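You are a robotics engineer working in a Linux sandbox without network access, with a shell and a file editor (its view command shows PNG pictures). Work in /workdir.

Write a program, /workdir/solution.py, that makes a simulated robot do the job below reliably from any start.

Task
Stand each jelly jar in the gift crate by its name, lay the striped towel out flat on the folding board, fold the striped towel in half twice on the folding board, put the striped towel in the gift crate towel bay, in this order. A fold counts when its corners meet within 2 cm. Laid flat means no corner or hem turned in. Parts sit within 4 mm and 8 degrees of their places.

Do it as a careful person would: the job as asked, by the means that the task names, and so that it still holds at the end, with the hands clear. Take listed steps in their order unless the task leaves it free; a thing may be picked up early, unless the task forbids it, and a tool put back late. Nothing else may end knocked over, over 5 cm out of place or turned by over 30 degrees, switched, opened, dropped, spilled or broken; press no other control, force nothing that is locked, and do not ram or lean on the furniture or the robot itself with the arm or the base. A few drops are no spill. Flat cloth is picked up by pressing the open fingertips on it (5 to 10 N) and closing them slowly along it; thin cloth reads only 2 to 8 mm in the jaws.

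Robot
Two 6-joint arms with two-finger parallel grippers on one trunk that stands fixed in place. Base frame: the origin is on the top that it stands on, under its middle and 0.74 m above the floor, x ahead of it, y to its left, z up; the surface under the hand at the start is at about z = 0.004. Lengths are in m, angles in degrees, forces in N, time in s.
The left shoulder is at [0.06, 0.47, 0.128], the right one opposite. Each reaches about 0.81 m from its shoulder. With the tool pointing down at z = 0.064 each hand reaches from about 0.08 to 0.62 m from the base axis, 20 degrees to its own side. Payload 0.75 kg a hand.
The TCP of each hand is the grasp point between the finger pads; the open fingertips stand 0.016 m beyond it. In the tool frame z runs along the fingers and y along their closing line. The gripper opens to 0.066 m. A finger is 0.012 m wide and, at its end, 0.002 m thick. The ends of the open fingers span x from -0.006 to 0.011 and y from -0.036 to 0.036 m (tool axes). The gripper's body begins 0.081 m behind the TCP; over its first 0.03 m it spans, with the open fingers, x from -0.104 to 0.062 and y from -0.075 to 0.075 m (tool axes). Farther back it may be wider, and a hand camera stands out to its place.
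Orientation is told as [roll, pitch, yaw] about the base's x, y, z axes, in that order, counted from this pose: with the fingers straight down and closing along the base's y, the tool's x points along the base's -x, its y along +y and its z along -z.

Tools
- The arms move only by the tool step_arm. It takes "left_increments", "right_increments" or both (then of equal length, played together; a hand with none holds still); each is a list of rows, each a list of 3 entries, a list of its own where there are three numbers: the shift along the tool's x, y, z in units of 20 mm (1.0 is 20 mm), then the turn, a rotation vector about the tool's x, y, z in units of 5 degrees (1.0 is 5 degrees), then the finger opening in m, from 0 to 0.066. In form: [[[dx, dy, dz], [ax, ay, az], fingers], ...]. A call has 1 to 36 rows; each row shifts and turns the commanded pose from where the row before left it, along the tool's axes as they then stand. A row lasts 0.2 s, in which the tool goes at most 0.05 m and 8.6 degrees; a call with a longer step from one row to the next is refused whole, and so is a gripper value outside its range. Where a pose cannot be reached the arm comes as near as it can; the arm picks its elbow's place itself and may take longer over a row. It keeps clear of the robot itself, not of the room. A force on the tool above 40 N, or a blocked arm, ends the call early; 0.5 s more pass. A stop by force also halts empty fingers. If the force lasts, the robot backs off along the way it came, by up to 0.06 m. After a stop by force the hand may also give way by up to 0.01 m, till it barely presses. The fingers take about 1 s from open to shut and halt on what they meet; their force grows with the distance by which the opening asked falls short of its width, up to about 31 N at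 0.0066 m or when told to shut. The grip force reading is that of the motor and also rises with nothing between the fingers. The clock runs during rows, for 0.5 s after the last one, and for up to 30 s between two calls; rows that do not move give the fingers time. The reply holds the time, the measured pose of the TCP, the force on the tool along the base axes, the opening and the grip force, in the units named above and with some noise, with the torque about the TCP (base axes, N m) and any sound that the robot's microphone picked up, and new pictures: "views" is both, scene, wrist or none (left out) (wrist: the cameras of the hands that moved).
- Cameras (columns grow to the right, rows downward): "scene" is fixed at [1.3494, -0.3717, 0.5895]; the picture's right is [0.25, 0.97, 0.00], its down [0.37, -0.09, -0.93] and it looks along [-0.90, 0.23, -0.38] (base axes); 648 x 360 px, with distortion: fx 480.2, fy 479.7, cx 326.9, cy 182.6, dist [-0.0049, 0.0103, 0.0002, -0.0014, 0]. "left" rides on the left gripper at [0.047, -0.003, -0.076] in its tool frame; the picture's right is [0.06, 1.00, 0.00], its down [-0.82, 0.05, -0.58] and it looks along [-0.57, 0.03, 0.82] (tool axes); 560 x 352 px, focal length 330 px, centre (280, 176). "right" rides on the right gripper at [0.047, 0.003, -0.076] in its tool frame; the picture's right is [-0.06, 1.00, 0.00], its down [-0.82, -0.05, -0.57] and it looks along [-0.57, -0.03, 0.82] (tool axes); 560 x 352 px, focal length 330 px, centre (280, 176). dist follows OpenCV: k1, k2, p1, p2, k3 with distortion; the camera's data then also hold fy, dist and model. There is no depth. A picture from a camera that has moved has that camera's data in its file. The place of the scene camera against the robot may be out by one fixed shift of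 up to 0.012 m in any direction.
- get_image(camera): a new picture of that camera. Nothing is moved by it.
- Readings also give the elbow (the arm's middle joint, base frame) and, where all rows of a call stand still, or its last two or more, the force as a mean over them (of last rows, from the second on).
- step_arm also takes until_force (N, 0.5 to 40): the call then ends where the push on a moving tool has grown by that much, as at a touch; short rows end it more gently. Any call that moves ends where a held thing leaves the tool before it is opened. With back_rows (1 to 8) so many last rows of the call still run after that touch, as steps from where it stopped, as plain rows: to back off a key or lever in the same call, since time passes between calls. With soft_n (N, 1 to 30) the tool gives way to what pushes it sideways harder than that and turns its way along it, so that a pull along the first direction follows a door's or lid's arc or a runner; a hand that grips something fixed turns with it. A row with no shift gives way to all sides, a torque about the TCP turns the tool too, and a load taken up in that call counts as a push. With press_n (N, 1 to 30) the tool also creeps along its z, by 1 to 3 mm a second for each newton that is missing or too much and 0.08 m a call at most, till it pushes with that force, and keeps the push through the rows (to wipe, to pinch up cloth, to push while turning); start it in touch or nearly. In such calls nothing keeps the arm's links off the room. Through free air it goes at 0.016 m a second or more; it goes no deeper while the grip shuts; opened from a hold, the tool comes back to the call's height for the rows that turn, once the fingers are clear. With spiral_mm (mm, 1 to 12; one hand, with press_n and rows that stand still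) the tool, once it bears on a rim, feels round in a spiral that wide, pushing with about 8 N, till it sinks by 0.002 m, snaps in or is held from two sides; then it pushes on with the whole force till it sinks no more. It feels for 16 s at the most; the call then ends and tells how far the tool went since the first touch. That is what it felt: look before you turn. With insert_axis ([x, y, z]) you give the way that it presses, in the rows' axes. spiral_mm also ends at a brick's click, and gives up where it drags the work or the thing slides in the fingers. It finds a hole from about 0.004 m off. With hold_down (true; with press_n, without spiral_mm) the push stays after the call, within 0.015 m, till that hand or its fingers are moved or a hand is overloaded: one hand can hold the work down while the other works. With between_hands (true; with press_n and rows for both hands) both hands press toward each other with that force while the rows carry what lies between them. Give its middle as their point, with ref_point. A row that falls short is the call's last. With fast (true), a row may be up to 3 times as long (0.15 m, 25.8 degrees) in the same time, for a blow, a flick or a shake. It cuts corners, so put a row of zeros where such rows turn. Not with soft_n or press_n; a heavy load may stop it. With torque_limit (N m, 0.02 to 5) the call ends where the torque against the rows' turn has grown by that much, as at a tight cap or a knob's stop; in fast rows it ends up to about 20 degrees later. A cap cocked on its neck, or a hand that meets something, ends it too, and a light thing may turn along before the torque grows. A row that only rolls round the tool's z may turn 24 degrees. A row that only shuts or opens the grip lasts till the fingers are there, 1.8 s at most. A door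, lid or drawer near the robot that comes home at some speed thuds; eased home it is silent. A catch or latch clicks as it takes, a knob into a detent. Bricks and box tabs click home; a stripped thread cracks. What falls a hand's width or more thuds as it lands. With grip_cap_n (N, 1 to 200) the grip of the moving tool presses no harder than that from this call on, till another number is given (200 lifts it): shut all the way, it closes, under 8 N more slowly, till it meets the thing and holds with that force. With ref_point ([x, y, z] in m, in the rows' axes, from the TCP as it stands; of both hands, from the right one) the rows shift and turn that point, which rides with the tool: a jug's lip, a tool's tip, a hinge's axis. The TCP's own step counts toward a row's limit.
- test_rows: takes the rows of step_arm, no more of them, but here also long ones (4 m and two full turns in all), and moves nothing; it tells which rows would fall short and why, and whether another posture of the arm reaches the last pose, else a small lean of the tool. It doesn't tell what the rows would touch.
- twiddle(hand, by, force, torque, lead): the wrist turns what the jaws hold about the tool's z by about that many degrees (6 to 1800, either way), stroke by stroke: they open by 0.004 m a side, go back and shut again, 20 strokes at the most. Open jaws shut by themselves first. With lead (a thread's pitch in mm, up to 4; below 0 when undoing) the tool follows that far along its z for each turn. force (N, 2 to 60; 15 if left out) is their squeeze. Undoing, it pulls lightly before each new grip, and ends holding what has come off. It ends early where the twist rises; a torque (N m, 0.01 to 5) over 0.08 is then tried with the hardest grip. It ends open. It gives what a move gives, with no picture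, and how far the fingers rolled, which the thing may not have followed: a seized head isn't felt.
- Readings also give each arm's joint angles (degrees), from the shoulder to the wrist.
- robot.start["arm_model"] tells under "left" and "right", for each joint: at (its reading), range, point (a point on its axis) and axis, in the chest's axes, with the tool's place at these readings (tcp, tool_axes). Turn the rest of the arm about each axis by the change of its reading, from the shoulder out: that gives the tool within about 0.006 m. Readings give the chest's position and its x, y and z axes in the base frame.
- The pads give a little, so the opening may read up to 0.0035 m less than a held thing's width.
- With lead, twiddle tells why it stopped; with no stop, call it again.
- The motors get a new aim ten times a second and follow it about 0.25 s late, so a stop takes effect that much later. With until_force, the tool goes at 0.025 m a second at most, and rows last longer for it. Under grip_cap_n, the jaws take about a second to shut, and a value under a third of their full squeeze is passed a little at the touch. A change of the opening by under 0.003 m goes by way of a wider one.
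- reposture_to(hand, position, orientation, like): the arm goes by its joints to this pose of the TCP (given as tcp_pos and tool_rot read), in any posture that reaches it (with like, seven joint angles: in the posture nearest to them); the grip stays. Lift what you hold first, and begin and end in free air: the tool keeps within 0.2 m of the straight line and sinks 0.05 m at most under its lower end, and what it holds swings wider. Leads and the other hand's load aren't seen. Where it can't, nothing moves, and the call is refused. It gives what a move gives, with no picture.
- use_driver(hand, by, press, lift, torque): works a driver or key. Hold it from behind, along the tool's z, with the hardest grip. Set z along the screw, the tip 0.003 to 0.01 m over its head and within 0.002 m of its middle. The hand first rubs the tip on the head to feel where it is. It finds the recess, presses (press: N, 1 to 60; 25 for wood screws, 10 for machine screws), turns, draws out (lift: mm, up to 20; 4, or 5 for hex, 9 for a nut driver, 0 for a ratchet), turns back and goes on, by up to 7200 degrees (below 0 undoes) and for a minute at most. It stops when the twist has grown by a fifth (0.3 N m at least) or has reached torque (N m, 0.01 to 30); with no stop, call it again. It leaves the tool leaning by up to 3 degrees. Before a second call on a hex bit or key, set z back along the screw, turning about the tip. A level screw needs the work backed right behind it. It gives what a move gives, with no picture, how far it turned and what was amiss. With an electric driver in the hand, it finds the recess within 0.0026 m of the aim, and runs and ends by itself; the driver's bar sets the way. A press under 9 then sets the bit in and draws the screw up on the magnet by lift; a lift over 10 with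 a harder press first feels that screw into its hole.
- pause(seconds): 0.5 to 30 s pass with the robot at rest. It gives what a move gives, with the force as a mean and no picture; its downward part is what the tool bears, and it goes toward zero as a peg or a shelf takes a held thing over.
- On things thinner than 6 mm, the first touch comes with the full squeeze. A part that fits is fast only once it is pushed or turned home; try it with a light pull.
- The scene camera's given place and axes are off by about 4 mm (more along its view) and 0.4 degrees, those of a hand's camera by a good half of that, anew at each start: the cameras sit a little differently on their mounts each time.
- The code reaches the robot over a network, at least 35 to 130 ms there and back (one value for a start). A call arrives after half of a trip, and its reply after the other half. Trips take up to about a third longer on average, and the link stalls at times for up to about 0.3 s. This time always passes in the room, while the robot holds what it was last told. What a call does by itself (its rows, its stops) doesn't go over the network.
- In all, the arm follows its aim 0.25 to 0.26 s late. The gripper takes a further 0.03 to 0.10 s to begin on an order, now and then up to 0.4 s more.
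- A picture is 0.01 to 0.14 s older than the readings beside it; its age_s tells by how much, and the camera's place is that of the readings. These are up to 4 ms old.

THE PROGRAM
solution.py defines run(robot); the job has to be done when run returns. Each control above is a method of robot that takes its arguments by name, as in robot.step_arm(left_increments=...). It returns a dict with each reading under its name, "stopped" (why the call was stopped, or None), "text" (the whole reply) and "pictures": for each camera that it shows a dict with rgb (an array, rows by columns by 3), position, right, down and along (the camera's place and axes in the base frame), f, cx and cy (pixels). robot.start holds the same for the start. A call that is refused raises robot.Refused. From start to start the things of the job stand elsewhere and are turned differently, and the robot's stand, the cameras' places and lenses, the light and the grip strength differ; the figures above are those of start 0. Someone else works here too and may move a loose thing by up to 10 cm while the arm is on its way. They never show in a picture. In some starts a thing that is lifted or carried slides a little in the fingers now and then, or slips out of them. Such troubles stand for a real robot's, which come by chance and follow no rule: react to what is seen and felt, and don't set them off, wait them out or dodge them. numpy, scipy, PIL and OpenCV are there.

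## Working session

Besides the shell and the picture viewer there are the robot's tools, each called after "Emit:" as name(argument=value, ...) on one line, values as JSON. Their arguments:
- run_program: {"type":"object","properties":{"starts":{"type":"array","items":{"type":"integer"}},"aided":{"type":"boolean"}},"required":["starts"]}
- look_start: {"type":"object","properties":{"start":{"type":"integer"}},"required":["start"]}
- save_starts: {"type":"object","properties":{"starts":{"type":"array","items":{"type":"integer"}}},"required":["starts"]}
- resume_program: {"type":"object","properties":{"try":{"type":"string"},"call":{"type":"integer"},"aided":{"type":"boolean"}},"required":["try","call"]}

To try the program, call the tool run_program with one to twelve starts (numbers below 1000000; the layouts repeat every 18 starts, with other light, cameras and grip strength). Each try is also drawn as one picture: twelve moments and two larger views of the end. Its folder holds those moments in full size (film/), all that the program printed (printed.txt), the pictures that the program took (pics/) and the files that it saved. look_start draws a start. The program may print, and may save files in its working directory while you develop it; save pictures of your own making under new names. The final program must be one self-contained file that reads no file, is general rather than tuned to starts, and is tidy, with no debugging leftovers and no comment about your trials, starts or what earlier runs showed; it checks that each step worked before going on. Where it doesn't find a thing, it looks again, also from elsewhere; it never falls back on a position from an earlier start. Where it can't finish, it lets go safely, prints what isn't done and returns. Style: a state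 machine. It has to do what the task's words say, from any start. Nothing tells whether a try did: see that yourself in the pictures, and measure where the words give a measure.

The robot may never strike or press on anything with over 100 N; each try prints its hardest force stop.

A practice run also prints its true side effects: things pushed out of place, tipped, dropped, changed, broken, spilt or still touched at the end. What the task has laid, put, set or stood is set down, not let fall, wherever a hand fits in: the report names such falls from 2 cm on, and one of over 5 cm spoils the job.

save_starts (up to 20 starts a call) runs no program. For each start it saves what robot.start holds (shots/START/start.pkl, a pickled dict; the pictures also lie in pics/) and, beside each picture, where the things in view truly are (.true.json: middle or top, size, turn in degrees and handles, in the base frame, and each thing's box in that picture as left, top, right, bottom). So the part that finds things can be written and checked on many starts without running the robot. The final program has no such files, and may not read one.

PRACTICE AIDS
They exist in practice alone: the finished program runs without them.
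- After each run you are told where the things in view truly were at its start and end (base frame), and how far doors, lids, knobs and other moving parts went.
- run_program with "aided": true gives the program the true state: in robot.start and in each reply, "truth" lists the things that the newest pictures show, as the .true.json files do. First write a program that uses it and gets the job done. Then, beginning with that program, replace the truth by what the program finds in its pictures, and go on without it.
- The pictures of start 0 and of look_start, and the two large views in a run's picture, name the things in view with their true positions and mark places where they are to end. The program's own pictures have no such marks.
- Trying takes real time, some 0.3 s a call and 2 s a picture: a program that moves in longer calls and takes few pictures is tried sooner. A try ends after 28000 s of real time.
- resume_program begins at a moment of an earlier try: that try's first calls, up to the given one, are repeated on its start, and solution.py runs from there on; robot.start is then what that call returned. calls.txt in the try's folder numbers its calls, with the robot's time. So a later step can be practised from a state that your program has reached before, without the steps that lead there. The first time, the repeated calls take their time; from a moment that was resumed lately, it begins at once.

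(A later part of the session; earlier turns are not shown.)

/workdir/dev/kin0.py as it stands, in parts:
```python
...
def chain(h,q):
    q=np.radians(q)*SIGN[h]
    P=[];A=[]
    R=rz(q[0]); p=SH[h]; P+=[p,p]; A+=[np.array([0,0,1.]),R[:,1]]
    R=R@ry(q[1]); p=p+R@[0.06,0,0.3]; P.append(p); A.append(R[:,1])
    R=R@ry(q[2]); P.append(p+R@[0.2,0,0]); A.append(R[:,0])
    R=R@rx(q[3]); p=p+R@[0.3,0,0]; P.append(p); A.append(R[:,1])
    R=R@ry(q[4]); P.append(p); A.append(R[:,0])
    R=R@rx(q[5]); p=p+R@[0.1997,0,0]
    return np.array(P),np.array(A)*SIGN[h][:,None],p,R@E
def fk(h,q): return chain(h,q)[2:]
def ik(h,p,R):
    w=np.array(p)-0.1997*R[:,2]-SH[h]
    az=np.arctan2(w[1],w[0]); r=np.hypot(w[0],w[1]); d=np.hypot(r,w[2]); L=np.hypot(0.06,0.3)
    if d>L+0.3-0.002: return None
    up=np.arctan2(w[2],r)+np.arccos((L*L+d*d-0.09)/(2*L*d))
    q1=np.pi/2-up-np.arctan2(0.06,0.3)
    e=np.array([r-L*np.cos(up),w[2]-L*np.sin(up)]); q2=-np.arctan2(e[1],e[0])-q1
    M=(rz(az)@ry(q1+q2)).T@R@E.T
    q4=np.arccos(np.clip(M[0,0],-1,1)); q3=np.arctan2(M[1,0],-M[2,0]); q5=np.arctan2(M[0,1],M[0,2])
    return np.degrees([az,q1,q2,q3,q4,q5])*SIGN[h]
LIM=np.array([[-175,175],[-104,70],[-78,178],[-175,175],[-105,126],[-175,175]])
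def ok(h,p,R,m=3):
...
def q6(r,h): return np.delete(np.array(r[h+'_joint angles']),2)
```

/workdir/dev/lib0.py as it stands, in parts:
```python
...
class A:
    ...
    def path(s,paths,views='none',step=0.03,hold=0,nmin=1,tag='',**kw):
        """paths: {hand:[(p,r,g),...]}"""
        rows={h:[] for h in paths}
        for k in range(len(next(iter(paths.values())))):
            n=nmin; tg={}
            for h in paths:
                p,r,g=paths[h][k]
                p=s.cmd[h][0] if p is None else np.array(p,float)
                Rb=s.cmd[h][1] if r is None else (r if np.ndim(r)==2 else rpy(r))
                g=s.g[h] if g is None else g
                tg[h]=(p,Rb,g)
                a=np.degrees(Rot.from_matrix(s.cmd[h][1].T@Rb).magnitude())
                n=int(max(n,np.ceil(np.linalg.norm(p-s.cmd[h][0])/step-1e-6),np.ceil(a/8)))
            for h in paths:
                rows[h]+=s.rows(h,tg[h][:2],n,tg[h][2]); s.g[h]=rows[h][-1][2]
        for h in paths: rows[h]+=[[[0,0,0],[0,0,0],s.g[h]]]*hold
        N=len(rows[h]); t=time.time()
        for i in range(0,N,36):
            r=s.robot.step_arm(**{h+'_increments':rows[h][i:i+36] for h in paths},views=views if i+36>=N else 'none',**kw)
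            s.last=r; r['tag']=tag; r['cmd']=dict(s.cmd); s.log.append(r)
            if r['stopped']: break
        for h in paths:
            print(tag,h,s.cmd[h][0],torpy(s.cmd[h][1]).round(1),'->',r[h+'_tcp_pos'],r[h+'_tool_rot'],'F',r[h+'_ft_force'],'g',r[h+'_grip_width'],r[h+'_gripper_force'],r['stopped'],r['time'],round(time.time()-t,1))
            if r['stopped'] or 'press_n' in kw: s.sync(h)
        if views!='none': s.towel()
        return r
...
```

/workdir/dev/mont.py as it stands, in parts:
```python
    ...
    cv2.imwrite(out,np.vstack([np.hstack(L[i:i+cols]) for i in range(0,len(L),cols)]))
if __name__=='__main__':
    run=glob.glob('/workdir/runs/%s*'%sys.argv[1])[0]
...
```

Emit:
run_program(starts=[1,2,3,24], aided=true)

```text
start 1: the program ran to its end; ended at 95 s after 48 calls; force stops 0; side effects: none; picture: runs/005_start1/film.png
truly, at the start (base frame, m): cherry jelly jar middle [0.156, 0.361, 0.032], turned -122.0 degrees; peach jelly jar middle [0.065, 0.113, 0.032], turned 1.0 degrees; grape jelly jar middle [0.068, 0.33, 0.032], turned -34.0 degrees; mint jelly jar middle [0.078, 0.176, 0.032], turned 83.0 degrees; striped towel middle [0.429, -0.373, 0.018], its own corners [[0.314, -0.39, 0.015], [0.369, -0.368, 0.001], [0.492, -0.298, 0.001], [0.475, -0.414, 0.045]], 26% lying open; folding board top [0.31, -0.095, 0.004], turned 90.0 degrees; gift crate towel bay top [0.345, 0.242, 0.006], turned 90.0 degrees; gift crate middle [0.345, 0.29, 0.021], turned 90.0 degrees
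truly, at the end (base frame, m): cherry jelly jar middle [0.156, 0.361, 0.032], turned -122.0 degrees; peach jelly jar middle [0.065, 0.113, 0.032], turned 1.0 degrees; grape jelly jar middle [0.068, 0.33, 0.032], turned -34.0 degrees; mint jelly jar middle [0.078, 0.176, 0.032], turned 83.0 degrees; striped towel middle [0.429, -0.373, 0.018], its own corners [[0.314, -0.39, 0.015], [0.369, -0.368, 0.001], [0.492, -0.298, 0.001], [0.475, -0.414, 0.045]], 26% lying open; folding board top [0.31, -0.095, 0.004], turned 90.0 degrees; gift crate towel bay top [0.345, 0.242, 0.006], turned 90.0 degrees; gift crate middle [0.345, 0.29, 0.021], turned 90.0 degrees
, -0.368, 0.001], [0.492, -0.298, 0.001], [0.475, -0.414, 0.045]] 0.26 0.053 {'centre': [0.429, -0.373, 0.018]}
 right [ 0.1743 -0.2182  0.2475] [-7.5  5.7 66.4] -> [0.1761, -0.2213, 0.2475] [-7.4, 5.3, 66.1] F [-1.4, -7.6, -5.4] g 0.0661 0.0 None 79.8 3.0
    towel [[0.314, -0.39, 0.015], [0.369, -0.368, 0.001], [0.492, -0.298, 0.001], [0.475, -0.414, 0.045]] 0.26 0.053 {'centre': [0.429, -0.373, 0.018]}
 right [ 0.2112 -0.2954  0.2095] [-19.7  12.1  93.1] -> [0.2092, -0.2918, 0.2119] [-19.7, 11.6, 93.0] F [0.1, 8.1, 3.3] g 0.0661 0.1 None 81.4 2.6
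    towel [[0.314, -0.39, 0.015], [0.369, -0.368, 0.001], [0.492, -0.298, 0.001], [0.475, -0.414, 0.045]] 0.26 0.053 {'centre': [0.429, -0.373, 0.018]}
 right [ 0.1825 -0.2841  0.2104] [ 8.9  2.8 51.8] -> [0.182, -0.2824, 0.2116] [8.9, 2.1, 52.3] F [3.8, 5.3, 3.1] g 0.0661 0.0 None 83.6 4.0
    towel [[0.314, -0.39, 0.015], [0.369, -0.368, 0.001], [0.492, -0.298, 0.001], [0.475, -0.414, 0.045]] 0.26 0.053 {'centre': [0.429, -0.373, 0.018]}
 right [ 0.3796 -0.3963  0.1484] [  5.6 -24.7 101.1] -> [0.3727, -0.3952, 0.1465] [6.0, -25.8, 100.6] F [-9.5, 0.8, -1.8] g 0.0661 0.0 None 85.8 3.1
    towel [[0.314, -0.39, 0.015], [0.369, -0.368, 0.001], [0.492, -0.298, 0.001], [0.475, -0.414, 0.045]] 0.26 0.053 {'centre': [0.429, -0.373, 0.018]}
 right [ 0.3076 -0.292   0.1607] [  4.3 -18.7  66.1] -> [0.3092, -0.2923, 0.1608] [5.1, -19.2, 65.7] F [8.0, 2.0, 1.8] g 0.0661 0.0 None 87.7 2.7
    towel [[0.314, -0.39, 0.015], [0.369, -0.368, 0.001], [0.492, -0.298, 0.001], [0.475, -0.414, 0.045]] 0.26 0.053 {'centre': [0.429, -0.373, 0.018]}
 right [ 0.2352 -0.2041  0.2174] [ 9.5 28.  -4.3] -> [0.2356, -0.2078, 0.2185] [9.6, 27.9, -4.2] F [-6.0, -7.1, -4.8] g 0.0661 0.1 None 90.7 4.4
    towel [[0.314, -0.39, 0.015], [0.369, -0.368, 0.001], [0.492, -0.298, 0.001], [0.475, -0.414, 0.045]] 0.26 0.053 {'centre': [0.429, -0.373, 0.018]}
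 right [ 0.2403 -0.2261  0.2038] [ -9.2 -14.9  64.7] -> [0.2413, -0.2266, 0.2057] [-8.7, -14.9, 64.1] F [4.1, 6.5, 3.6] g 0.0661 0.0 None 93.7 4.0
    towel [[0.314, -0.39, 0.015], [0.369, -0.368, 0.001], [0.492, -0.298, 0.001], [0.475, -0.414, 0.045]] 0.26 0.053 {'centre': [0.429, -0.373, 0.018]}
 right [ 0.3 -0.4  0.3] [ 0.  0. 30.] -> [0.2962, -0.4027, 0.2975] [0.9, 0.0, 29.7] F [-5.5, -0.7, -6.0] g 0.0661 0.0 None 95.2 2.1
    towel [[0.314, -0.39, 0.015], [0.369, -0.368, 0.001], [0.492, -0.298, 0.001], [0.475, -0.414, 0.045]] 0.26 0.053 {'centre': [0.429, -0.373, 0.018]}
t1 1798001765.047155

start 2: the program ran to its end; ended at 108 s after 48 calls; force stops 0; side effects: none; picture: runs/005_start2/film.png
truly, at the start (base frame, m): cherry jelly jar middle [0.16, 0.224, 0.032], turned 153.0 degrees; peach jelly jar middle [0.153, 0.114, 0.032], turned -76.0 degrees; grape jelly jar middle [0.217, 0.399, 0.032], turned -114.0 degrees; mint jelly jar middle [0.085, 0.084, 0.032], turned 101.0 degrees; striped towel middle [0.349, -0.545, 0.017], its own corners [[0.235, -0.59, 0.01], [0.293, -0.526, 0.001], [0.381, -0.439, 0.001], [0.393, -0.586, 0.041]], 30% lying open; folding board top [0.31, -0.195, 0.004], turned 90.0 degrees; gift crate towel bay top [0.345, 0.142, 0.006], turned 90.0 degrees; gift crate middle [0.345, 0.19, 0.021], turned 90.0 degrees
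truly, at the end (base frame, m): cherry jelly jar middle [0.16, 0.224, 0.032], turned 153.0 degrees; peach jelly jar middle [0.153, 0.114, 0.032], turned -76.0 degrees; grape jelly jar middle [0.217, 0.399, 0.032], turned -114.0 degrees; mint jelly jar middle [0.085, 0.084, 0.032], turned 101.0 degrees; striped towel middle [0.349, -0.545, 0.017], its own corners [[0.235, -0.59, 0.01], [0.293, -0.526, 0.001], [0.381, -0.439, 0.001], [0.393, -0.586, 0.041]], 30% lying open; folding board top [0.31, -0.195, 0.004], turned 90.0 degrees; gift crate towel bay top [0.345, 0.142, 0.006], turned 90.0 degrees; gift crate middle [0.345, 0.19, 0.021], turned 90.0 degrees
.293, -0.526, 0.001], [0.381, -0.439, 0.001], [0.393, -0.586, 0.041]] 0.3 0.048 {'centre': [0.349, -0.545, 0.017]}
 right [ 0.161  -0.1769  0.207 ] [-12.8  -1.   41.4] -> [0.1617, -0.1804, 0.203] [-13.3, -0.7, 41.6] F [0.0, -5.2, -4.5] g 0.0659 0.1 None 84.2 2.8
    towel [[0.235, -0.59, 0.01], [0.293, -0.526, 0.001], [0.381, -0.439, 0.001], [0.393, -0.586, 0.041]] 0.3 0.048 {'centre': [0.349, -0.545, 0.017]}
 right [ 0.3157 -0.3652  0.1501] [ -6.9  -3.5 118.3] -> [0.3121, -0.3658, 0.1471] [-6.6, -4.2, 118.5] F [-7.4, -1.7, -3.3] g 0.0659 0.1 None 87.0 4.2
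    towel [[0.235, -0.59, 0.01], [0.293, -0.526, 0.001], [0.381, -0.439, 0.001], [0.393, -0.586, 0.041]] 0.3 0.048 {'centre': [0.349, -0.545, 0.017]}
 right [ 0.2457 -0.2811  0.2012] [  6.4  20.9 -12.4] -> [0.2468, -0.2826, 0.1987] [6.3, 21.2, -12.2] F [5.7, 1.5, 0.3] g 0.0659 0.1 None 91.3 5.1
    towel [[0.235, -0.59, 0.01], [0.293, -0.526, 0.001], [0.381, -0.439, 0.001], [0.393, -0.586, 0.041]] 0.3 0.048 {'centre': [0.349, -0.545, 0.017]}
 right [ 0.3696 -0.4694  0.2286] [ -6.2  -4.  113.1] -> [0.3664, -0.4679, 0.2242] [-5.8, -5.1, 113.0] F [-7.7, 1.3, -5.0] g 0.0659 0.0 None 95.5 5.7
    towel [[0.235, -0.59, 0.01], [0.293, -0.526, 0.001], [0.381, -0.439, 0.001], [0.393, -0.586, 0.041]] 0.3 0.048 {'centre': [0.349, -0.545, 0.017]}
 right [ 0.2562 -0.319   0.2251] [ 8.9 -4.1 61.7] -> [0.2583, -0.3198, 0.2237] [8.8, -4.2, 61.9] F [7.1, 2.1, 3.9] g 0.0659 0.1 None 97.7 3.1
    towel [[0.235, -0.59, 0.01], [0.293, -0.526, 0.001], [0.381, -0.439, 0.001], [0.393, -0.586, 0.041]] 0.3 0.048 {'centre': [0.349, -0.545, 0.017]}
 right [ 0.2611 -0.2371  0.2151] [ 13.9  33.9 -17.4] -> [0.2603, -0.2373, 0.2172] [14.6, 33.7, -16.0] F [-1.0, 1.0, 2.4] g 0.0659 0.2 None 100.8 4.4
    towel [[0.235, -0.59, 0.01], [0.293, -0.526, 0.001], [0.381, -0.439, 0.001], [0.393, -0.586, 0.041]] 0.3 0.048 {'centre': [0.349, -0.545, 0.017]}
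 right [ 0.2799 -0.4068  0.2418] [ -7.8  -1.7 110.4] -> [0.2819, -0.4057, 0.241] [-7.9, -1.9, 110.6] F [5.4, 4.3, 4.5] g 0.0659 0.2 None 105.2 5.1
    towel [[0.235, -0.59, 0.01], [0.293, -0.526, 0.001], [0.381, -0.439, 0.001], [0.393, -0.586, 0.041]] 0.3 0.048 {'centre': [0.349, -0.545, 0.017]}
 right [ 0.3 -0.4  0.3] [ 0.  0. 30.] -> [0.2983, -0.4016, 0.298] [0.6, 0.0, 30.5] F [-5.5, -2.8, -6.6] g 0.0659 0.0 None 108.1 3.6
    towel [[0.235, -0.59, 0.01], [0.293, -0.526, 0.001], [0.381, -0.439, 0.001], [0.393, -0.586, 0.041]] 0.3 0.048 {'centre': [0.349, -0.545, 0.017]}
t1 1798001766.0376909

start 3: the program ran to its end; ended at 103 s after 48 calls; force stops 0; side effects: none; picture: runs/005_start3/film.png
truly, at the start (base frame, m): cherry jelly jar middle [0.149, 0.227, 0.032], turned 176.0 degrees; peach jelly jar middle [0.031, 0.119, 0.032], turned 179.0 degrees; grape jelly jar middle [0.039, 0.273, 0.032], turned 152.0 degrees; mint jelly jar middle [0.108, 0.044, 0.032], turned -102.0 degrees; striped towel middle [0.331, -0.417, 0.018], its own corners [[0.224, -0.436, 0.021], [0.273, -0.385, 0.001], [0.388, -0.351, 0.001], [0.367, -0.468, 0.042]], 26% lying open; folding board top [0.31, -0.145, 0.004], turned 90.0 degrees; gift crate towel bay top [0.345, 0.192, 0.006], turned 90.0 degrees; gift crate middle [0.345, 0.24, 0.021], turned 90.0 degrees
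truly, at the end (base frame, m): cherry jelly jar middle [0.149, 0.227, 0.032], turned 176.0 degrees; peach jelly jar middle [0.031, 0.119, 0.032], turned 179.0 degrees; grape jelly jar middle [0.039, 0.273, 0.032], turned 152.0 degrees; mint jelly jar middle [0.108, 0.044, 0.032], turned -102.0 degrees; striped towel middle [0.331, -0.417, 0.018], its own corners [[0.224, -0.436, 0.021], [0.273, -0.385, 0.001], [0.388, -0.351, 0.001], [0.367, -0.468, 0.042]], 26% lying open; folding board top [0.31, -0.145, 0.004], turned 90.0 degrees; gift crate towel bay top [0.345, 0.192, 0.006], turned 90.0 degrees; gift crate middle [0.345, 0.24, 0.021], turned 90.0 degrees
385, 0.001], [0.388, -0.351, 0.001], [0.367, -0.468, 0.042]] 0.26 0.05 {'centre': [0.331, -0.417, 0.018]}
 right [ 0.1742 -0.2337  0.3292] [ 17.2  25.8 -35. ] -> [0.1744, -0.2349, 0.3287] [17.8, 25.3, -34.6] F [4.8, 3.5, 5.0] g 0.066 0.0 None 87.5 4.2
    towel [[0.224, -0.436, 0.021], [0.273, -0.385, 0.001], [0.388, -0.351, 0.001], [0.367, -0.468, 0.042]] 0.26 0.05 {'centre': [0.331, -0.417, 0.018]}
 right [ 0.3136 -0.2923  0.1534] [ 5.4 -9.1 84.3] -> [0.3131, -0.2908, 0.1577] [4.9, -10.0, 84.1] F [-0.2, 1.2, 3.8] g 0.066 0.1 None 91.5 5.2
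    towel [[0.224, -0.436, 0.021], [0.273, -0.385, 0.001], [0.388, -0.351, 0.001], [0.367, -0.468, 0.042]] 0.26 0.05 {'centre': [0.331, -0.417, 0.018]}
 right [ 0.3036 -0.2791  0.2061] [-15.3  18.7  86.9] -> [0.3019, -0.2824, 0.2059] [-15.5, 18.3, 87.0] F [-3.8, -7.5, -2.9] g 0.066 0.1 None 93.3 2.5
    towel [[0.224, -0.436, 0.021], [0.273, -0.385, 0.001], [0.388, -0.351, 0.001], [0.367, -0.468, 0.042]] 0.26 0.05 {'centre': [0.331, -0.417, 0.018]}
 right [ 0.3771 -0.3964  0.1636] [-7.8 -7.4 97.5] -> [0.3779, -0.3941, 0.1633] [-7.9, -8.0, 97.3] F [-4.2, 0.9, -0.6] g 0.066 0.1 None 94.8 2.5
    towel [[0.224, -0.436, 0.021], [0.273, -0.385, 0.001], [0.388, -0.351, 0.001], [0.367, -0.468, 0.042]] 0.26 0.05 {'centre': [0.331, -0.417, 0.018]}
 right [ 0.1945 -0.2345  0.1581] [ -3.1 -18.1  28.2] -> [0.1945, -0.2367, 0.1554] [-3.4, -18.6, 28.4] F [-0.4, -5.9, -3.2] g 0.066 0.1 None 97.5 3.4
    towel [[0.224, -0.436, 0.021], [0.273, -0.385, 0.001], [0.388, -0.351, 0.001], [0.367, -0.468, 0.042]] 0.26 0.05 {'centre': [0.331, -0.417, 0.018]}
 right [ 0.3002 -0.4148  0.2178] [  8.8 -21.5  69.1] -> [0.2954, -0.4157, 0.2159] [9.3, -22.1, 68.9] F [-5.8, 1.8, -4.5] g 0.066 0.1 None 99.5 2.9
    towel [[0.224, -0.436, 0.021], [0.273, -0.385, 0.001], [0.388, -0.351, 0.001], [0.367, -0.468, 0.042]] 0.26 0.05 {'centre': [0.331, -0.417, 0.018]}
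 right [ 0.1914 -0.2617  0.2079] [14.6 -0.1 33.8] -> [0.1902, -0.2668, 0.2037] [14.4, -0.4, 34.1] F [-2.5, -5.2, -4.1] g 0.066 0.1 None 101.4 3.5
    towel [[0.224, -0.436, 0.021], [0.273, -0.385, 0.001], [0.388, -0.351, 0.001], [0.367, -0.468, 0.042]] 0.26 0.05 {'centre': [0.331, -0.417, 0.018]}
 right [ 0.3 -0.4  0.3] [ 0.  0. 30.] -> [0.2962, -0.4034, 0.2971] [0.6, -0.4, 30.0] F [-6.2, 0.4, -6.0] g 0.066 0.0 None 103.1 1.6
    towel [[0.224, -0.436, 0.021], [0.273, -0.385, 0.001], [0.388, -0.351, 0.001], [0.367, -0.468, 0.042]] 0.26 0.05 {'centre': [0.331, -0.417, 0.018]}
t1 1798001759.6896076

start 24: the program ran to its end; ended at 112 s after 48 calls; force stops 0; side effects: none; picture: runs/005_start24/film.png
truly, at the start (base frame, m): cherry jelly jar middle [0.002, 0.207, 0.032], turned 1.0 degrees; peach jelly jar middle [0.006, -0.094, 0.032], turned -90.0 degrees; grape jelly jar middle [0.071, 0.326, 0.032], turned -125.0 degrees; mint jelly jar middle [-0.002, 0.106, 0.032], turned 110.0 degrees; striped towel middle [0.358, -0.449, 0.02], its own corners [[0.266, -0.512, 0.003], [0.271, -0.437, 0.011], [0.416, -0.344, 0.005], [0.338, -0.448, 0.035]], 22% lying open; folding board top [0.26, -0.195, 0.004], turned 90.0 degrees; gift crate towel bay top [0.295, 0.142, 0.006], turned 90.0 degrees; gift crate middle [0.295, 0.19, 0.021], turned 90.0 degrees
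truly, at the end (base frame, m): cherry jelly jar middle [0.002, 0.207, 0.032], turned 1.0 degrees; peach jelly jar middle [0.006, -0.094, 0.032], turned -90.0 degrees; grape jelly jar middle [0.071, 0.326, 0.032], turned -125.0 degrees; mint jelly jar middle [-0.002, 0.106, 0.032], turned 110.0 degrees; striped towel middle [0.358, -0.449, 0.02], its own corners [[0.266, -0.512, 0.003], [0.271, -0.437, 0.011], [0.416, -0.344, 0.005], [0.338, -0.448, 0.035]], 22% lying open; folding board top [0.26, -0.195, 0.004], turned 90.0 degrees; gift crate towel bay top [0.295, 0.142, 0.006], turned 90.0 degrees; gift crate middle [0.295, 0.19, 0.021], turned 90.0 degrees
.437, 0.011], [0.416, -0.344, 0.005], [0.338, -0.448, 0.035]] 0.22 0.053 {'centre': [0.358, -0.449, 0.02]}
 right [ 0.2111 -0.4282  0.2858] [15.4 12.8 46.5] -> [0.2109, -0.4283, 0.2839] [15.7, 12.3, 46.3] F [-4.3, -2.7, -6.6] g 0.0659 0.0 None 94.6 2.5
    towel [[0.266, -0.512, 0.003], [0.271, -0.437, 0.011], [0.416, -0.344, 0.005], [0.338, -0.448, 0.035]] 0.22 0.053 {'centre': [0.358, -0.449, 0.02]}
 right [ 0.1848 -0.2706  0.1789] [-11.7  10.2  23. ] -> [0.1855, -0.2718, 0.1764] [-11.9, 10.3, 23.0] F [-1.9, -7.0, -3.4] g 0.0659 0.0 None 96.4 2.5
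    towel [[0.266, -0.512, 0.003], [0.271, -0.437, 0.011], [0.416, -0.344, 0.005], [0.338, -0.448, 0.035]] 0.22 0.053 {'centre': [0.358, -0.449, 0.02]}
 right [ 0.2285 -0.5073  0.2668] [12.  -3.6 74.7] -> [0.2257, -0.5046, 0.2645] [12.0, -4.1, 74.2] F [-4.7, 3.4, -6.5] g 0.0659 0.0 None 98.9 3.8
    towel [[0.266, -0.512, 0.003], [0.271, -0.437, 0.011], [0.416, -0.344, 0.005], [0.338, -0.448, 0.035]] 0.22 0.053 {'centre': [0.358, -0.449, 0.02]}
 right [ 0.1924 -0.2871  0.2069] [ 4.8 19.  -8. ] -> [0.1913, -0.2904, 0.205] [4.7, 18.5, -8.2] F [-2.3, -3.9, -1.4] g 0.0659 0.2 None 101.9 4.4
    towel [[0.266, -0.512, 0.003], [0.271, -0.437, 0.011], [0.416, -0.344, 0.005], [0.338, -0.448, 0.035]] 0.22 0.053 {'centre': [0.358, -0.449, 0.02]}
 right [ 0.259  -0.4799  0.1835] [  5.6 -13.6  76.8] -> [0.2555, -0.4777, 0.1807] [5.8, -14.3, 76.7] F [-4.9, 3.6, -3.1] g 0.0659 0.0 None 105.2 4.2
    towel [[0.266, -0.512, 0.003], [0.271, -0.437, 0.011], [0.416, -0.344, 0.005], [0.338, -0.448, 0.035]] 0.22 0.053 {'centre': [0.358, -0.449, 0.02]}
 right [ 0.2578 -0.2866  0.2033] [-2.8 19.  21.4] -> [0.2588, -0.2884, 0.2007] [-3.0, 18.7, 21.2] F [-4.7, -5.7, -3.9] g 0.0659 0.1 None 107.6 3.3
    towel [[0.266, -0.512, 0.003], [0.271, -0.437, 0.011], [0.416, -0.344, 0.005], [0.338, -0.448, 0.035]] 0.22 0.053 {'centre': [0.358, -0.449, 0.02]}
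 right [ 0.2156 -0.3313  0.2562] [-5.6  8.7 81.3] -> [0.2183, -0.3319, 0.2569] [-6.1, 8.8, 80.4] F [4.6, 4.1, 3.8] g 0.0659 0.1 None 110.1 3.6
    towel [[0.266, -0.512, 0.003], [0.271, -0.437, 0.011], [0.416, -0.344, 0.005], [0.338, -0.448, 0.035]] 0.22 0.053 {'centre': [0.358, -0.449, 0.02]}
 right [ 0.3 -0.4  0.3] [ 0.  0. 30.] -> [0.2975, -0.4003, 0.3] [0.0, 0.0, 30.6] F [-6.2, -2.3, -6.8] g 0.0659 0.0 None 112.1 2.3
    towel [[0.266, -0.512, 0.003], [0.271, -0.437, 0.011], [0.416, -0.344, 0.005], [0.338, -0.448, 0.035]] 0.22 0.053 {'centre': [0.358, -0.449, 0.02]}
t1 1798001768.9199386
```

```bash
cd /workdir; grep -H '^t[01]' runs/*/printed.txt
```

```text
runs/005_start1/printed.txt:t0 1798001611.6634183
runs/005_start1/printed.txt:t1 1798001765.047155
runs/005_start2/printed.txt:t0 1798001614.297793
runs/005_start2/printed.txt:t1 1798001766.0376909
runs/005_start24/printed.txt:t0 1798001611.0153816
runs/005_start24/printed.txt:t1 1798001768.9199386
runs/005_start3/printed.txt:t0 1798001613.32556
runs/005_start3/printed.txt:t1 1798001759.6896076
```

```bash
cd /workdir/dev; sed -i 's/R=R@ry(q\[2\]); P.append/R=R@ry(q[2]-np.pi\/2); P.append/; s/return np.degrees(\[az,q1,q2,q3,q4,q5\])/return np.degrees([az,q1,q2+np.pi\/2,q3,q4,q5])/; s/\[-78,178\]/[2,178]/' kin0.py
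python3 -c "
from kin0 import *; from lib0 import *
for s in (1,24):
 L=pickle.load(open(f'../runs/005_start{s}/log.pkl','rb'))
 for r in L[2:46:6]:
  for h in r['pictures']:
    p,R=fk(h,q6(r,h)); print(h,q6(r,h),((p-r[h+'_tcp_pos'])*1000).round(1),np.degrees(Rot.from_matrix(R.T@rpy(r[h+'_tool_rot'])).as_rotvec()).round(2),(ik(h,p,R)-q6(r,h)).round(2))
"; python3 mont.py 005_start3 left 1 99 4 0.55
```

```text
left [ 42.8 -26.7 117.2  12.9 101.   11.4] [ 0.4 -0.   0.1] [ 0.02 -0.09 -0.05] [0. 0. 0. 0. 0. 0.]
left [ -7.9  -5.9 118.9  24.7  79.7 -77.6] [0.7 0.  0.1] [ 0.03 -0.03 -0.02] [-0. -0.  0. -0.  0.  0.]
left [ 26.3   0.5 103.8  10.9  83.5 -61.7] [ 0.5  0.  -0. ] [ 0.03 -0.09 -0.02] [ 0. -0.  0.  0.  0.  0.]
left [ 50.6 -13.5 117.9   6.9  68.1 -39.6] [ 0.8 -0.  -0.1] [ 0.01 -0.05 -0.1 ] [ 0. -0.  0.  0.  0.  0.]
right [ 23.5 -23.5 126.6  15.   82.4 -54.9] [0.1 0.  0. ] [ 0.08 -0.07  0.08] [-0. -0.  0. -0.  0.  0.]
right [ 42.2 -13.8 107.9  19.1  87.7  -3.6] [ 0.2 -0.1  0.2] [ 0.04 -0.06  0.03] [ 0. -0.  0. -0. -0.  0.]
right [ 62.8  -5.8 106.6  -9.5  92.   10.6] [0.3 0.3 0.1] [-0.05 -0.    0.02] [ 0.  0. -0.  0.  0.  0.]
right [ 24.9 -15.9 122.2  18.3  63.5 -48.4] [0.5 0.1 0.1] [-0.01 -0.02 -0.02] [ 0.  0.  0.  0. -0. -0.]
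left [ 75.3   2.2 108.2  -3.6  50.8  26.3] [ 0.3  0.2 -0.8] [ 0.08 -0.11 -0.03] [ 0. -0.  0. -0. -0. -0.]
left [ 37.8 -16.1 104.7   8.6  96.4 -60.1] [ 0.8 -0.2 -0.2] [-0.01 -0.04 -0.11] [-0. -0.  0.  0. -0.  0.]
left [ 72.7   2.5 106.5   0.4  55.1  20.2] [ 0.   0.1 -0.5] [ 0.03 -0.13  0.07] [ 0. -0.  0. -0. -0. -0.]
left [ 63.1 -19.6 117.8  12.9  58.3   3.2] [ 0.1 -0.6  0.4] [-0.04 -0.03 -0.04] [-0. -0.  0.  0.  0. -0.]
right [ 10.4  -9.1 105.2  16.2  80.1 -98.3] [0.7 0.  0.4] [-0.11  0.01 -0.07] [-0.  0.  0.  0. -0. -0.]
right [ 35.3 -28.4 115.1   7.1  99.1 -33. ] [0.3 0.3 0.1] [-0.02 -0.05  0.04] [ 0. -0.  0.  0.  0.  0.]
right [ 23.  -20.2 121.3  15.5  90.5 -57.2] [0.5 0.  0. ] [ 0.03 -0.09 -0.01] [ 0. -0.  0.  0.  0.  0.]
right [-16.4 -27.1 126.5  13.8  87.4 -95.4] [ 0.2 -0.3  0.1] [-0.02 -0.1   0.12] [-0. -0.  0.  0.  0. -0.]
22
```

View /workdir/tmp/m.png

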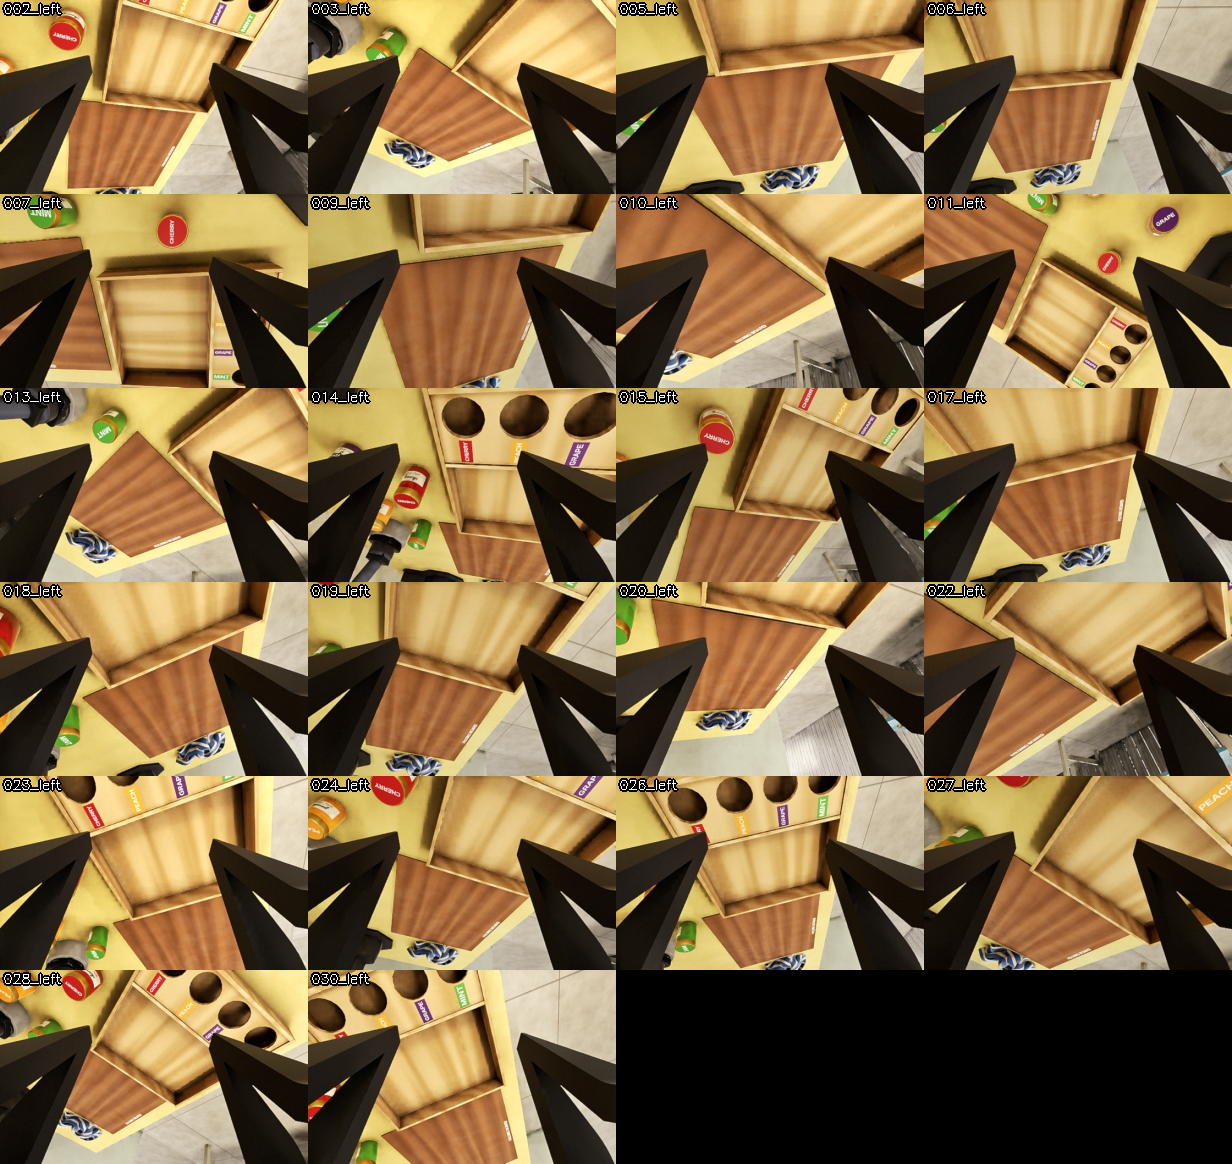

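```bash
cd /workdir/dev; cat > cal0.py <<'EOF'
from kin0 import *; from lib0 import *
from scipy.optimize import least_squares
from scipy.ndimage import map_coordinates
def camRt(c): return np.array([c['right'],c['down'],c['along']]).T,np.array(c['position'])
def proj(c,R,t,P):
    X=(P-t)@R; return np.stack([c['cx']+c['f']*X[:,0]/X[:,2],c['cy']+c['f']*X[:,1]/X[:,2]],1),X[:,2]
def edgepts(c,R,t,b,W=30):
    im=c['rgb'].astype(np.float32); out=[]
    C=np.array([[-1,-1],[1,-1],[1,1],[-1,1]])*[0.158,0.203]+b[:2]
    for k in range(4):
        A,B=C[k],C[(k+1)%4]; d=(B-A)/np.linalg.norm(B-A); n=np.array([d[1],-d[0]])
        z=0.0 if (t[:2]-A)@n>0 else 0.004
        s=np.linspace(0.03,0.97,50)[:,None]; P=np.c_[A+s*(B-A),np.full(50,z)]
        u,dep=proj(c,R,t,P); u2,_=proj(c,R,t,P+[*(d*0.001),0]); u3,_=proj(c,R,t,P+[*(n*0.001),0])
        for i in range(50):
            if dep[i]<0.05: continue
            tt=u2[i]-u[i]; nn=np.array([tt[1],-tt[0]])/np.linalg.norm(tt)
            if nn@(u3[i]-u[i])<0: nn=-nn
            ss=np.arange(-W-5,W+5.1,0.5); q=u[i]+ss[:,None]*nn
            v=np.stack([map_coordinates(im[...,j],[q[:,1],q[:,0]],order=1,cval=0) for j in range(3)],1)+1
            g=v[:,1]/v[:,0]; bl=v[:,2]/v[:,0]
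            board=(g<0.72)&(g>0.35)&(v[:,0]>60)&(bl<g); table=(g>0.86)&(bl<g-0.1)&(v[:,0]>90)
            cand=[j for j in range(10,len(ss)-10) if board[j-9:j-4].all() and table[j+4:j+9].all()]
            if not cand: continue
            j=int(np.median(cand)) if max(cand)-min(cand)<10 else None
            if j is None: continue
            G=v[j-6:j+7,1]; dg=np.diff(G); m=np.argmax(dg); w=np.clip(dg[max(0,m-2):m+3],0,None); e=(w@np.arange(max(0,m-2),min(len(dg),m+3)))/w.sum()
            out.append((*(u[i]+(ss[j-6]+0.5*(e+0.5))*nn),*A,z,*B,z,k))
    return np.array(out).reshape(-1,9)
def lineres(c,R,t,E):
    n=np.cross((E[:,2:5]-t)@R,(E[:,5:8]-t)@R); n/=np.hypot(n[:,0],n[:,1])[:,None]
    return n[:,0]*(E[:,0]+0.5-c['cx'])+n[:,1]*(E[:,1]+0.5-c['cy'])+n[:,2]*c['f']
def fitone(c,b):
    R0_,t0=camRt(c); x=np.zeros(6)
    f=lambda x:(Rot.from_rotvec(x[:3]).as_matrix()@R0_,t0+x[3:])
    for W in(45,15,5):
        E=edgepts(c,*f(x),b,W)
        if len(E)<10: return None
        x=least_squares(lambda x:np.r_[lineres(c,*f(x),E),x[:3]/0.1,x[3:]/0.03],x,loss='soft_l1').x
    r=lineres(c,*f(x),E); E=E[abs(r)<1.5]
    return x,E,r.std(),f(x)
if __name__=='__main__':
  D={}
  for s in (1,2,3,24):
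    L=pickle.load(open(f'../runs/005_start{s}/log.pkl','rb'))
    b=np.array([t for t in L[0]['truth'] if t['name']=='folding board'][0]['top'])
    for h in H:
      D[s,h]=[]; prev=None
      for i,r in enumerate(L):
        if h in r.get('pictures',{}):
            c=r['pictures'][h]; o=fitone(c,b)
            if o is None: continue
            x,E,sd,(R,t)=o; cnt=np.bincount(E[:,8].astype(int),minlength=4)
            Rt=rpy(r[h+'_tool_rot']); Rc,tc=camRt(c)
            dR=Rot.from_rotvec(x[:3]).as_matrix(); ptrue=t+dR@(np.array(r[h+'_tcp_pos'])-tc)
            D[s,h].append(dict(q=q6(r,h),qp=q6(L[max(0,i-1)],h),E=E,c={k:v for k,v in c.items() if k!='rgb'},x=x,cnt=cnt,p=np.array(r[h+'_tcp_pos']),R=Rt,F=r[h+'_ft_force'],T=r[h+'_torque']))
            if s in(1,3) and (cnt>5).sum()>=4: print(s,h,q6(r,h),'rot(tool)',np.degrees(Rt.T@x[:3]).round(1),'tcp',((ptrue-r[h+'_tcp_pos'])*1000).round(0),cnt,round(sd,2))
  pickle.dump(D,open('../tmp/cal.pkl','wb'))
EOF
python3 cal0.py
```

```text
1 left [ 16.3 -28.6 103.7   5.2  87.3 -99.3] rot(tool) [0.6 1.6 0. ] tcp [ 0.  7. -4.] [47 33 50 50] 0.36
1 left [ 15.6 -12.  114.4  18.4  86.3 -25.4] rot(tool) [ 0.2  3.4 -0.5] tcp [14. 11.  0.] [10 22 22 22] 0.9
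1 left [ 52.2  -5.8 104.5  -9.2  64.5 -43.3] rot(tool) [-1.3  1.2  1.1] tcp [-1.  1. -1.] [41 38 26 22] 0.12
1 left [ -16.2  -15.9  120.7   20.6   80.3 -113.8] rot(tool) [ 0.7 -0.4 -0.6] tcp [-13.  55. -21.] [42  9 20 50] 1.22
1 left [ 43.1 -18.8 124.6  24.   60.8 -42.4] rot(tool) [-0.9  1.6  0.9] tcp [-0.  4. -2.] [37 16 40 41] 0.27
1 left [ 13.  -16.5 118.2  13.   73.4 -93.4] rot(tool) [-0.1  0.8  0.3] tcp [ -6.  27. -11.] [42 14 41 49] 0.78
1 left [ 31.1 -23.5 135.5  20.8  49.5 -64.7] rot(tool) [0.9 0.1 1.9] tcp [ 10.  27. -11.] [35 28 35 19] 0.68
1 left [ 57.6 -19.2 119.5   4.   66.4 -31.7] rot(tool) [-1.5  1.4  1.2] tcp [ 2.  2. -1.] [40 18 32 47] 0.14
1 left [ 50.6 -13.5 117.9   6.9  68.1 -39.6] rot(tool) [-1.6  1.8  0.8] tcp [-0.  0. -0.] [38 17 22 46] 0.53
1 right [ 58.4  -7.  108.9  -6.3  74.2   2.6] rot(tool) [0.  1.6 0.7] tcp [  6. -10.  -0.] [15 18 32 14] 0.3
1 right [ 18.4 -22.4  99.5   0.8 101.3 -70.4] rot(tool) [-1.7  0.7  1.2] tcp [ 3. -4. -2.] [43  7 44 41] 0.14
1 right [ 42.2 -13.8 107.9  19.1  87.7  -3.6] rot(tool) [-0.   1.5  0.9] tcp [ 4. -9. -3.] [24 11 37 19] 0.46
1 right [ 61.8 -13.9 110.2   9.6  75.5  34.4] rot(tool) [0.9 1.4 0.8] tcp [  8. -11.  -1.] [22 17 26 29] 0.44
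1 right [61.7  0.1 99.5  2.9 83.  19. ] rot(tool) [0.6 1.7 0.9] tcp [  8. -10.   1.] [25 13 29 18] 0.39
1 right [ 29.1 -13.2 117.7  18.1  83.7 -24.2] rot(tool) [-0.5  1.8  1. ] tcp [ 4. -6.  1.] [17  9 21 15] 0.07
1 right [ 45.1 -10.2 106.8  17.2  77.3  19.3] rot(tool) [0.7 1.6 0.9] tcp [ 4. -8. -2.] [17 19 25  7] 0.22
1 right [ 70.1 -12.4 100.3  -7.1  97.9   3. ] rot(tool) [0.  1.4 0.8] tcp [ 9. -9.  1.] [34 16 49 20] 0.27
1 right [ 69.4 -24.7 120.3 -22.7  87.1 -23.9] rot(tool) [-1.3  1.4  0.9] tcp [12. -7.  4.] [49 11  7 24] 0.22
1 right [ 49.1 -24.2 117.5   8.8  89.4  -3.4] rot(tool) [0.1 1.8 0.8] tcp [ 7. -8. -0.] [20 10 33 25] 0.24
1 right [  -1.     1.4  108.3   23.9   82.9 -108.8] rot(tool) [-1.9 -0.3  1. ] tcp [ 1. -2.  0.] [35  7 34 38] 0.1
3 left [ 48.6 -27.4 109.2  -2.1  92.3 -25.8] rot(tool) [-4.9  0.3  2.8] tcp [10. -2. -3.] [33 35 30 37] 0.33
3 left [ 47.9 -27.1 121.6  20.   75.5  -9.1] rot(tool) [-4.2 -0.4  4.1] tcp [ 7.  2. -7.] [27 35 29 13] 0.73
3 left [ 51.6  -5.8 114.9   8.5  56.9 -43.7] rot(tool) [-3.7  1.5  5.7] tcp [ 2. -4. -5.] [32 21 33 43] 0.21
3 left [ 32.5 -15.3 106.7   7.6  73.8 -55.7] rot(tool) [-3.7  2.2  4.4] tcp [ 6.  2. -9.] [32 34 20 28] 0.22
3 left [ 70.7  -2.3 107.3 -13.4  68.9 -11.8] rot(tool) [-4.9 -1.1  4.8] tcp [  3. -12.  -0.] [17 22  7 30] 0.44
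3 left [ 60.6 -18.5 101.5  16.3  91.   15.5] rot(tool) [-4.3 -2.5  2.9] tcp [ 6. -6. -9.] [25 34 17 28] 0.08
3 left [ 31.6  -6.  108.6  15.6  62.8 -71.3] rot(tool) [-2.6  2.8  5.2] tcp [  1.   6. -10.] [31 36 26 39] 0.44
3 left [ 41.3 -15.6 119.    8.8  58.7 -69.6] rot(tool) [-3.2  2.7  5.2] tcp [ 0.  5. -5.] [30  6 30 50] 0.35
3 left [ 57.4 -21.5 117.9  -1.6  59.6 -12.4] rot(tool) [-4.  -1.   5.6] tcp [  3. -10.  -1.] [27 34 37 11] 0.27
3 left [ 32.7 -23.1 115.9  16.9  83.9 -39.9] rot(tool) [-3.9  1.9  3.5] tcp [  8.  10. -10.] [30 35 20 47] 1.07
3 left [  7.6 -22.9 116.1  14.6  76.4 -92.9] rot(tool) [-1.4  3.5  3.7] tcp [ -1.  26. -17.] [36 28  6 50] 0.8
3 right [ 49.  -25.8 111.3   7.8  95.6  20.6] rot(tool) [-1.5 -0.6 -1.3] tcp [ 3.  5. -5.] [16 32 24 29] 0.39
3 right [ 46.3 -20.8 117.4  18.1  81.1  61.6] rot(tool) [-1.3  0.4 -1. ] tcp [ 4.  4. -3.] [20 17 12 22] 0.48
3 right [ 51.6 -21.4 105.9  18.5  76.6  89.9] rot(tool) [-1.2  0.9 -0.9] tcp [ 4.  1. -3.] [19 22 24 20] 0.31
3 right [ 53.2 -19.5 101.7  -3.2 107.3   1.5] rot(tool) [-1.2 -0.9 -1.3] tcp [ 2.  5. -6.] [15 29 39 11] 0.37
3 right [-16.1 -16.6 117.2  18.3  95.6 -86. ] rot(tool) [ 0.3 -0.7 -1.1] tcp [ 1.  6. -4.] [11 19 47 24] 0.14
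3 right [  8.7  -9.9 114.3   8.3  67.7 -90.7] rot(tool) [ 0.4 -0.7 -0.8] tcp [-1.  6. -4.] [10 41 29 16] 0.15
3 right [ -6.2 -22.2 117.9  23.5  88.3 -78.6] rot(tool) [ 0.2 -0.8 -1.1] tcp [ 1.  6. -3.] [11 25 36 18] 0.14
```

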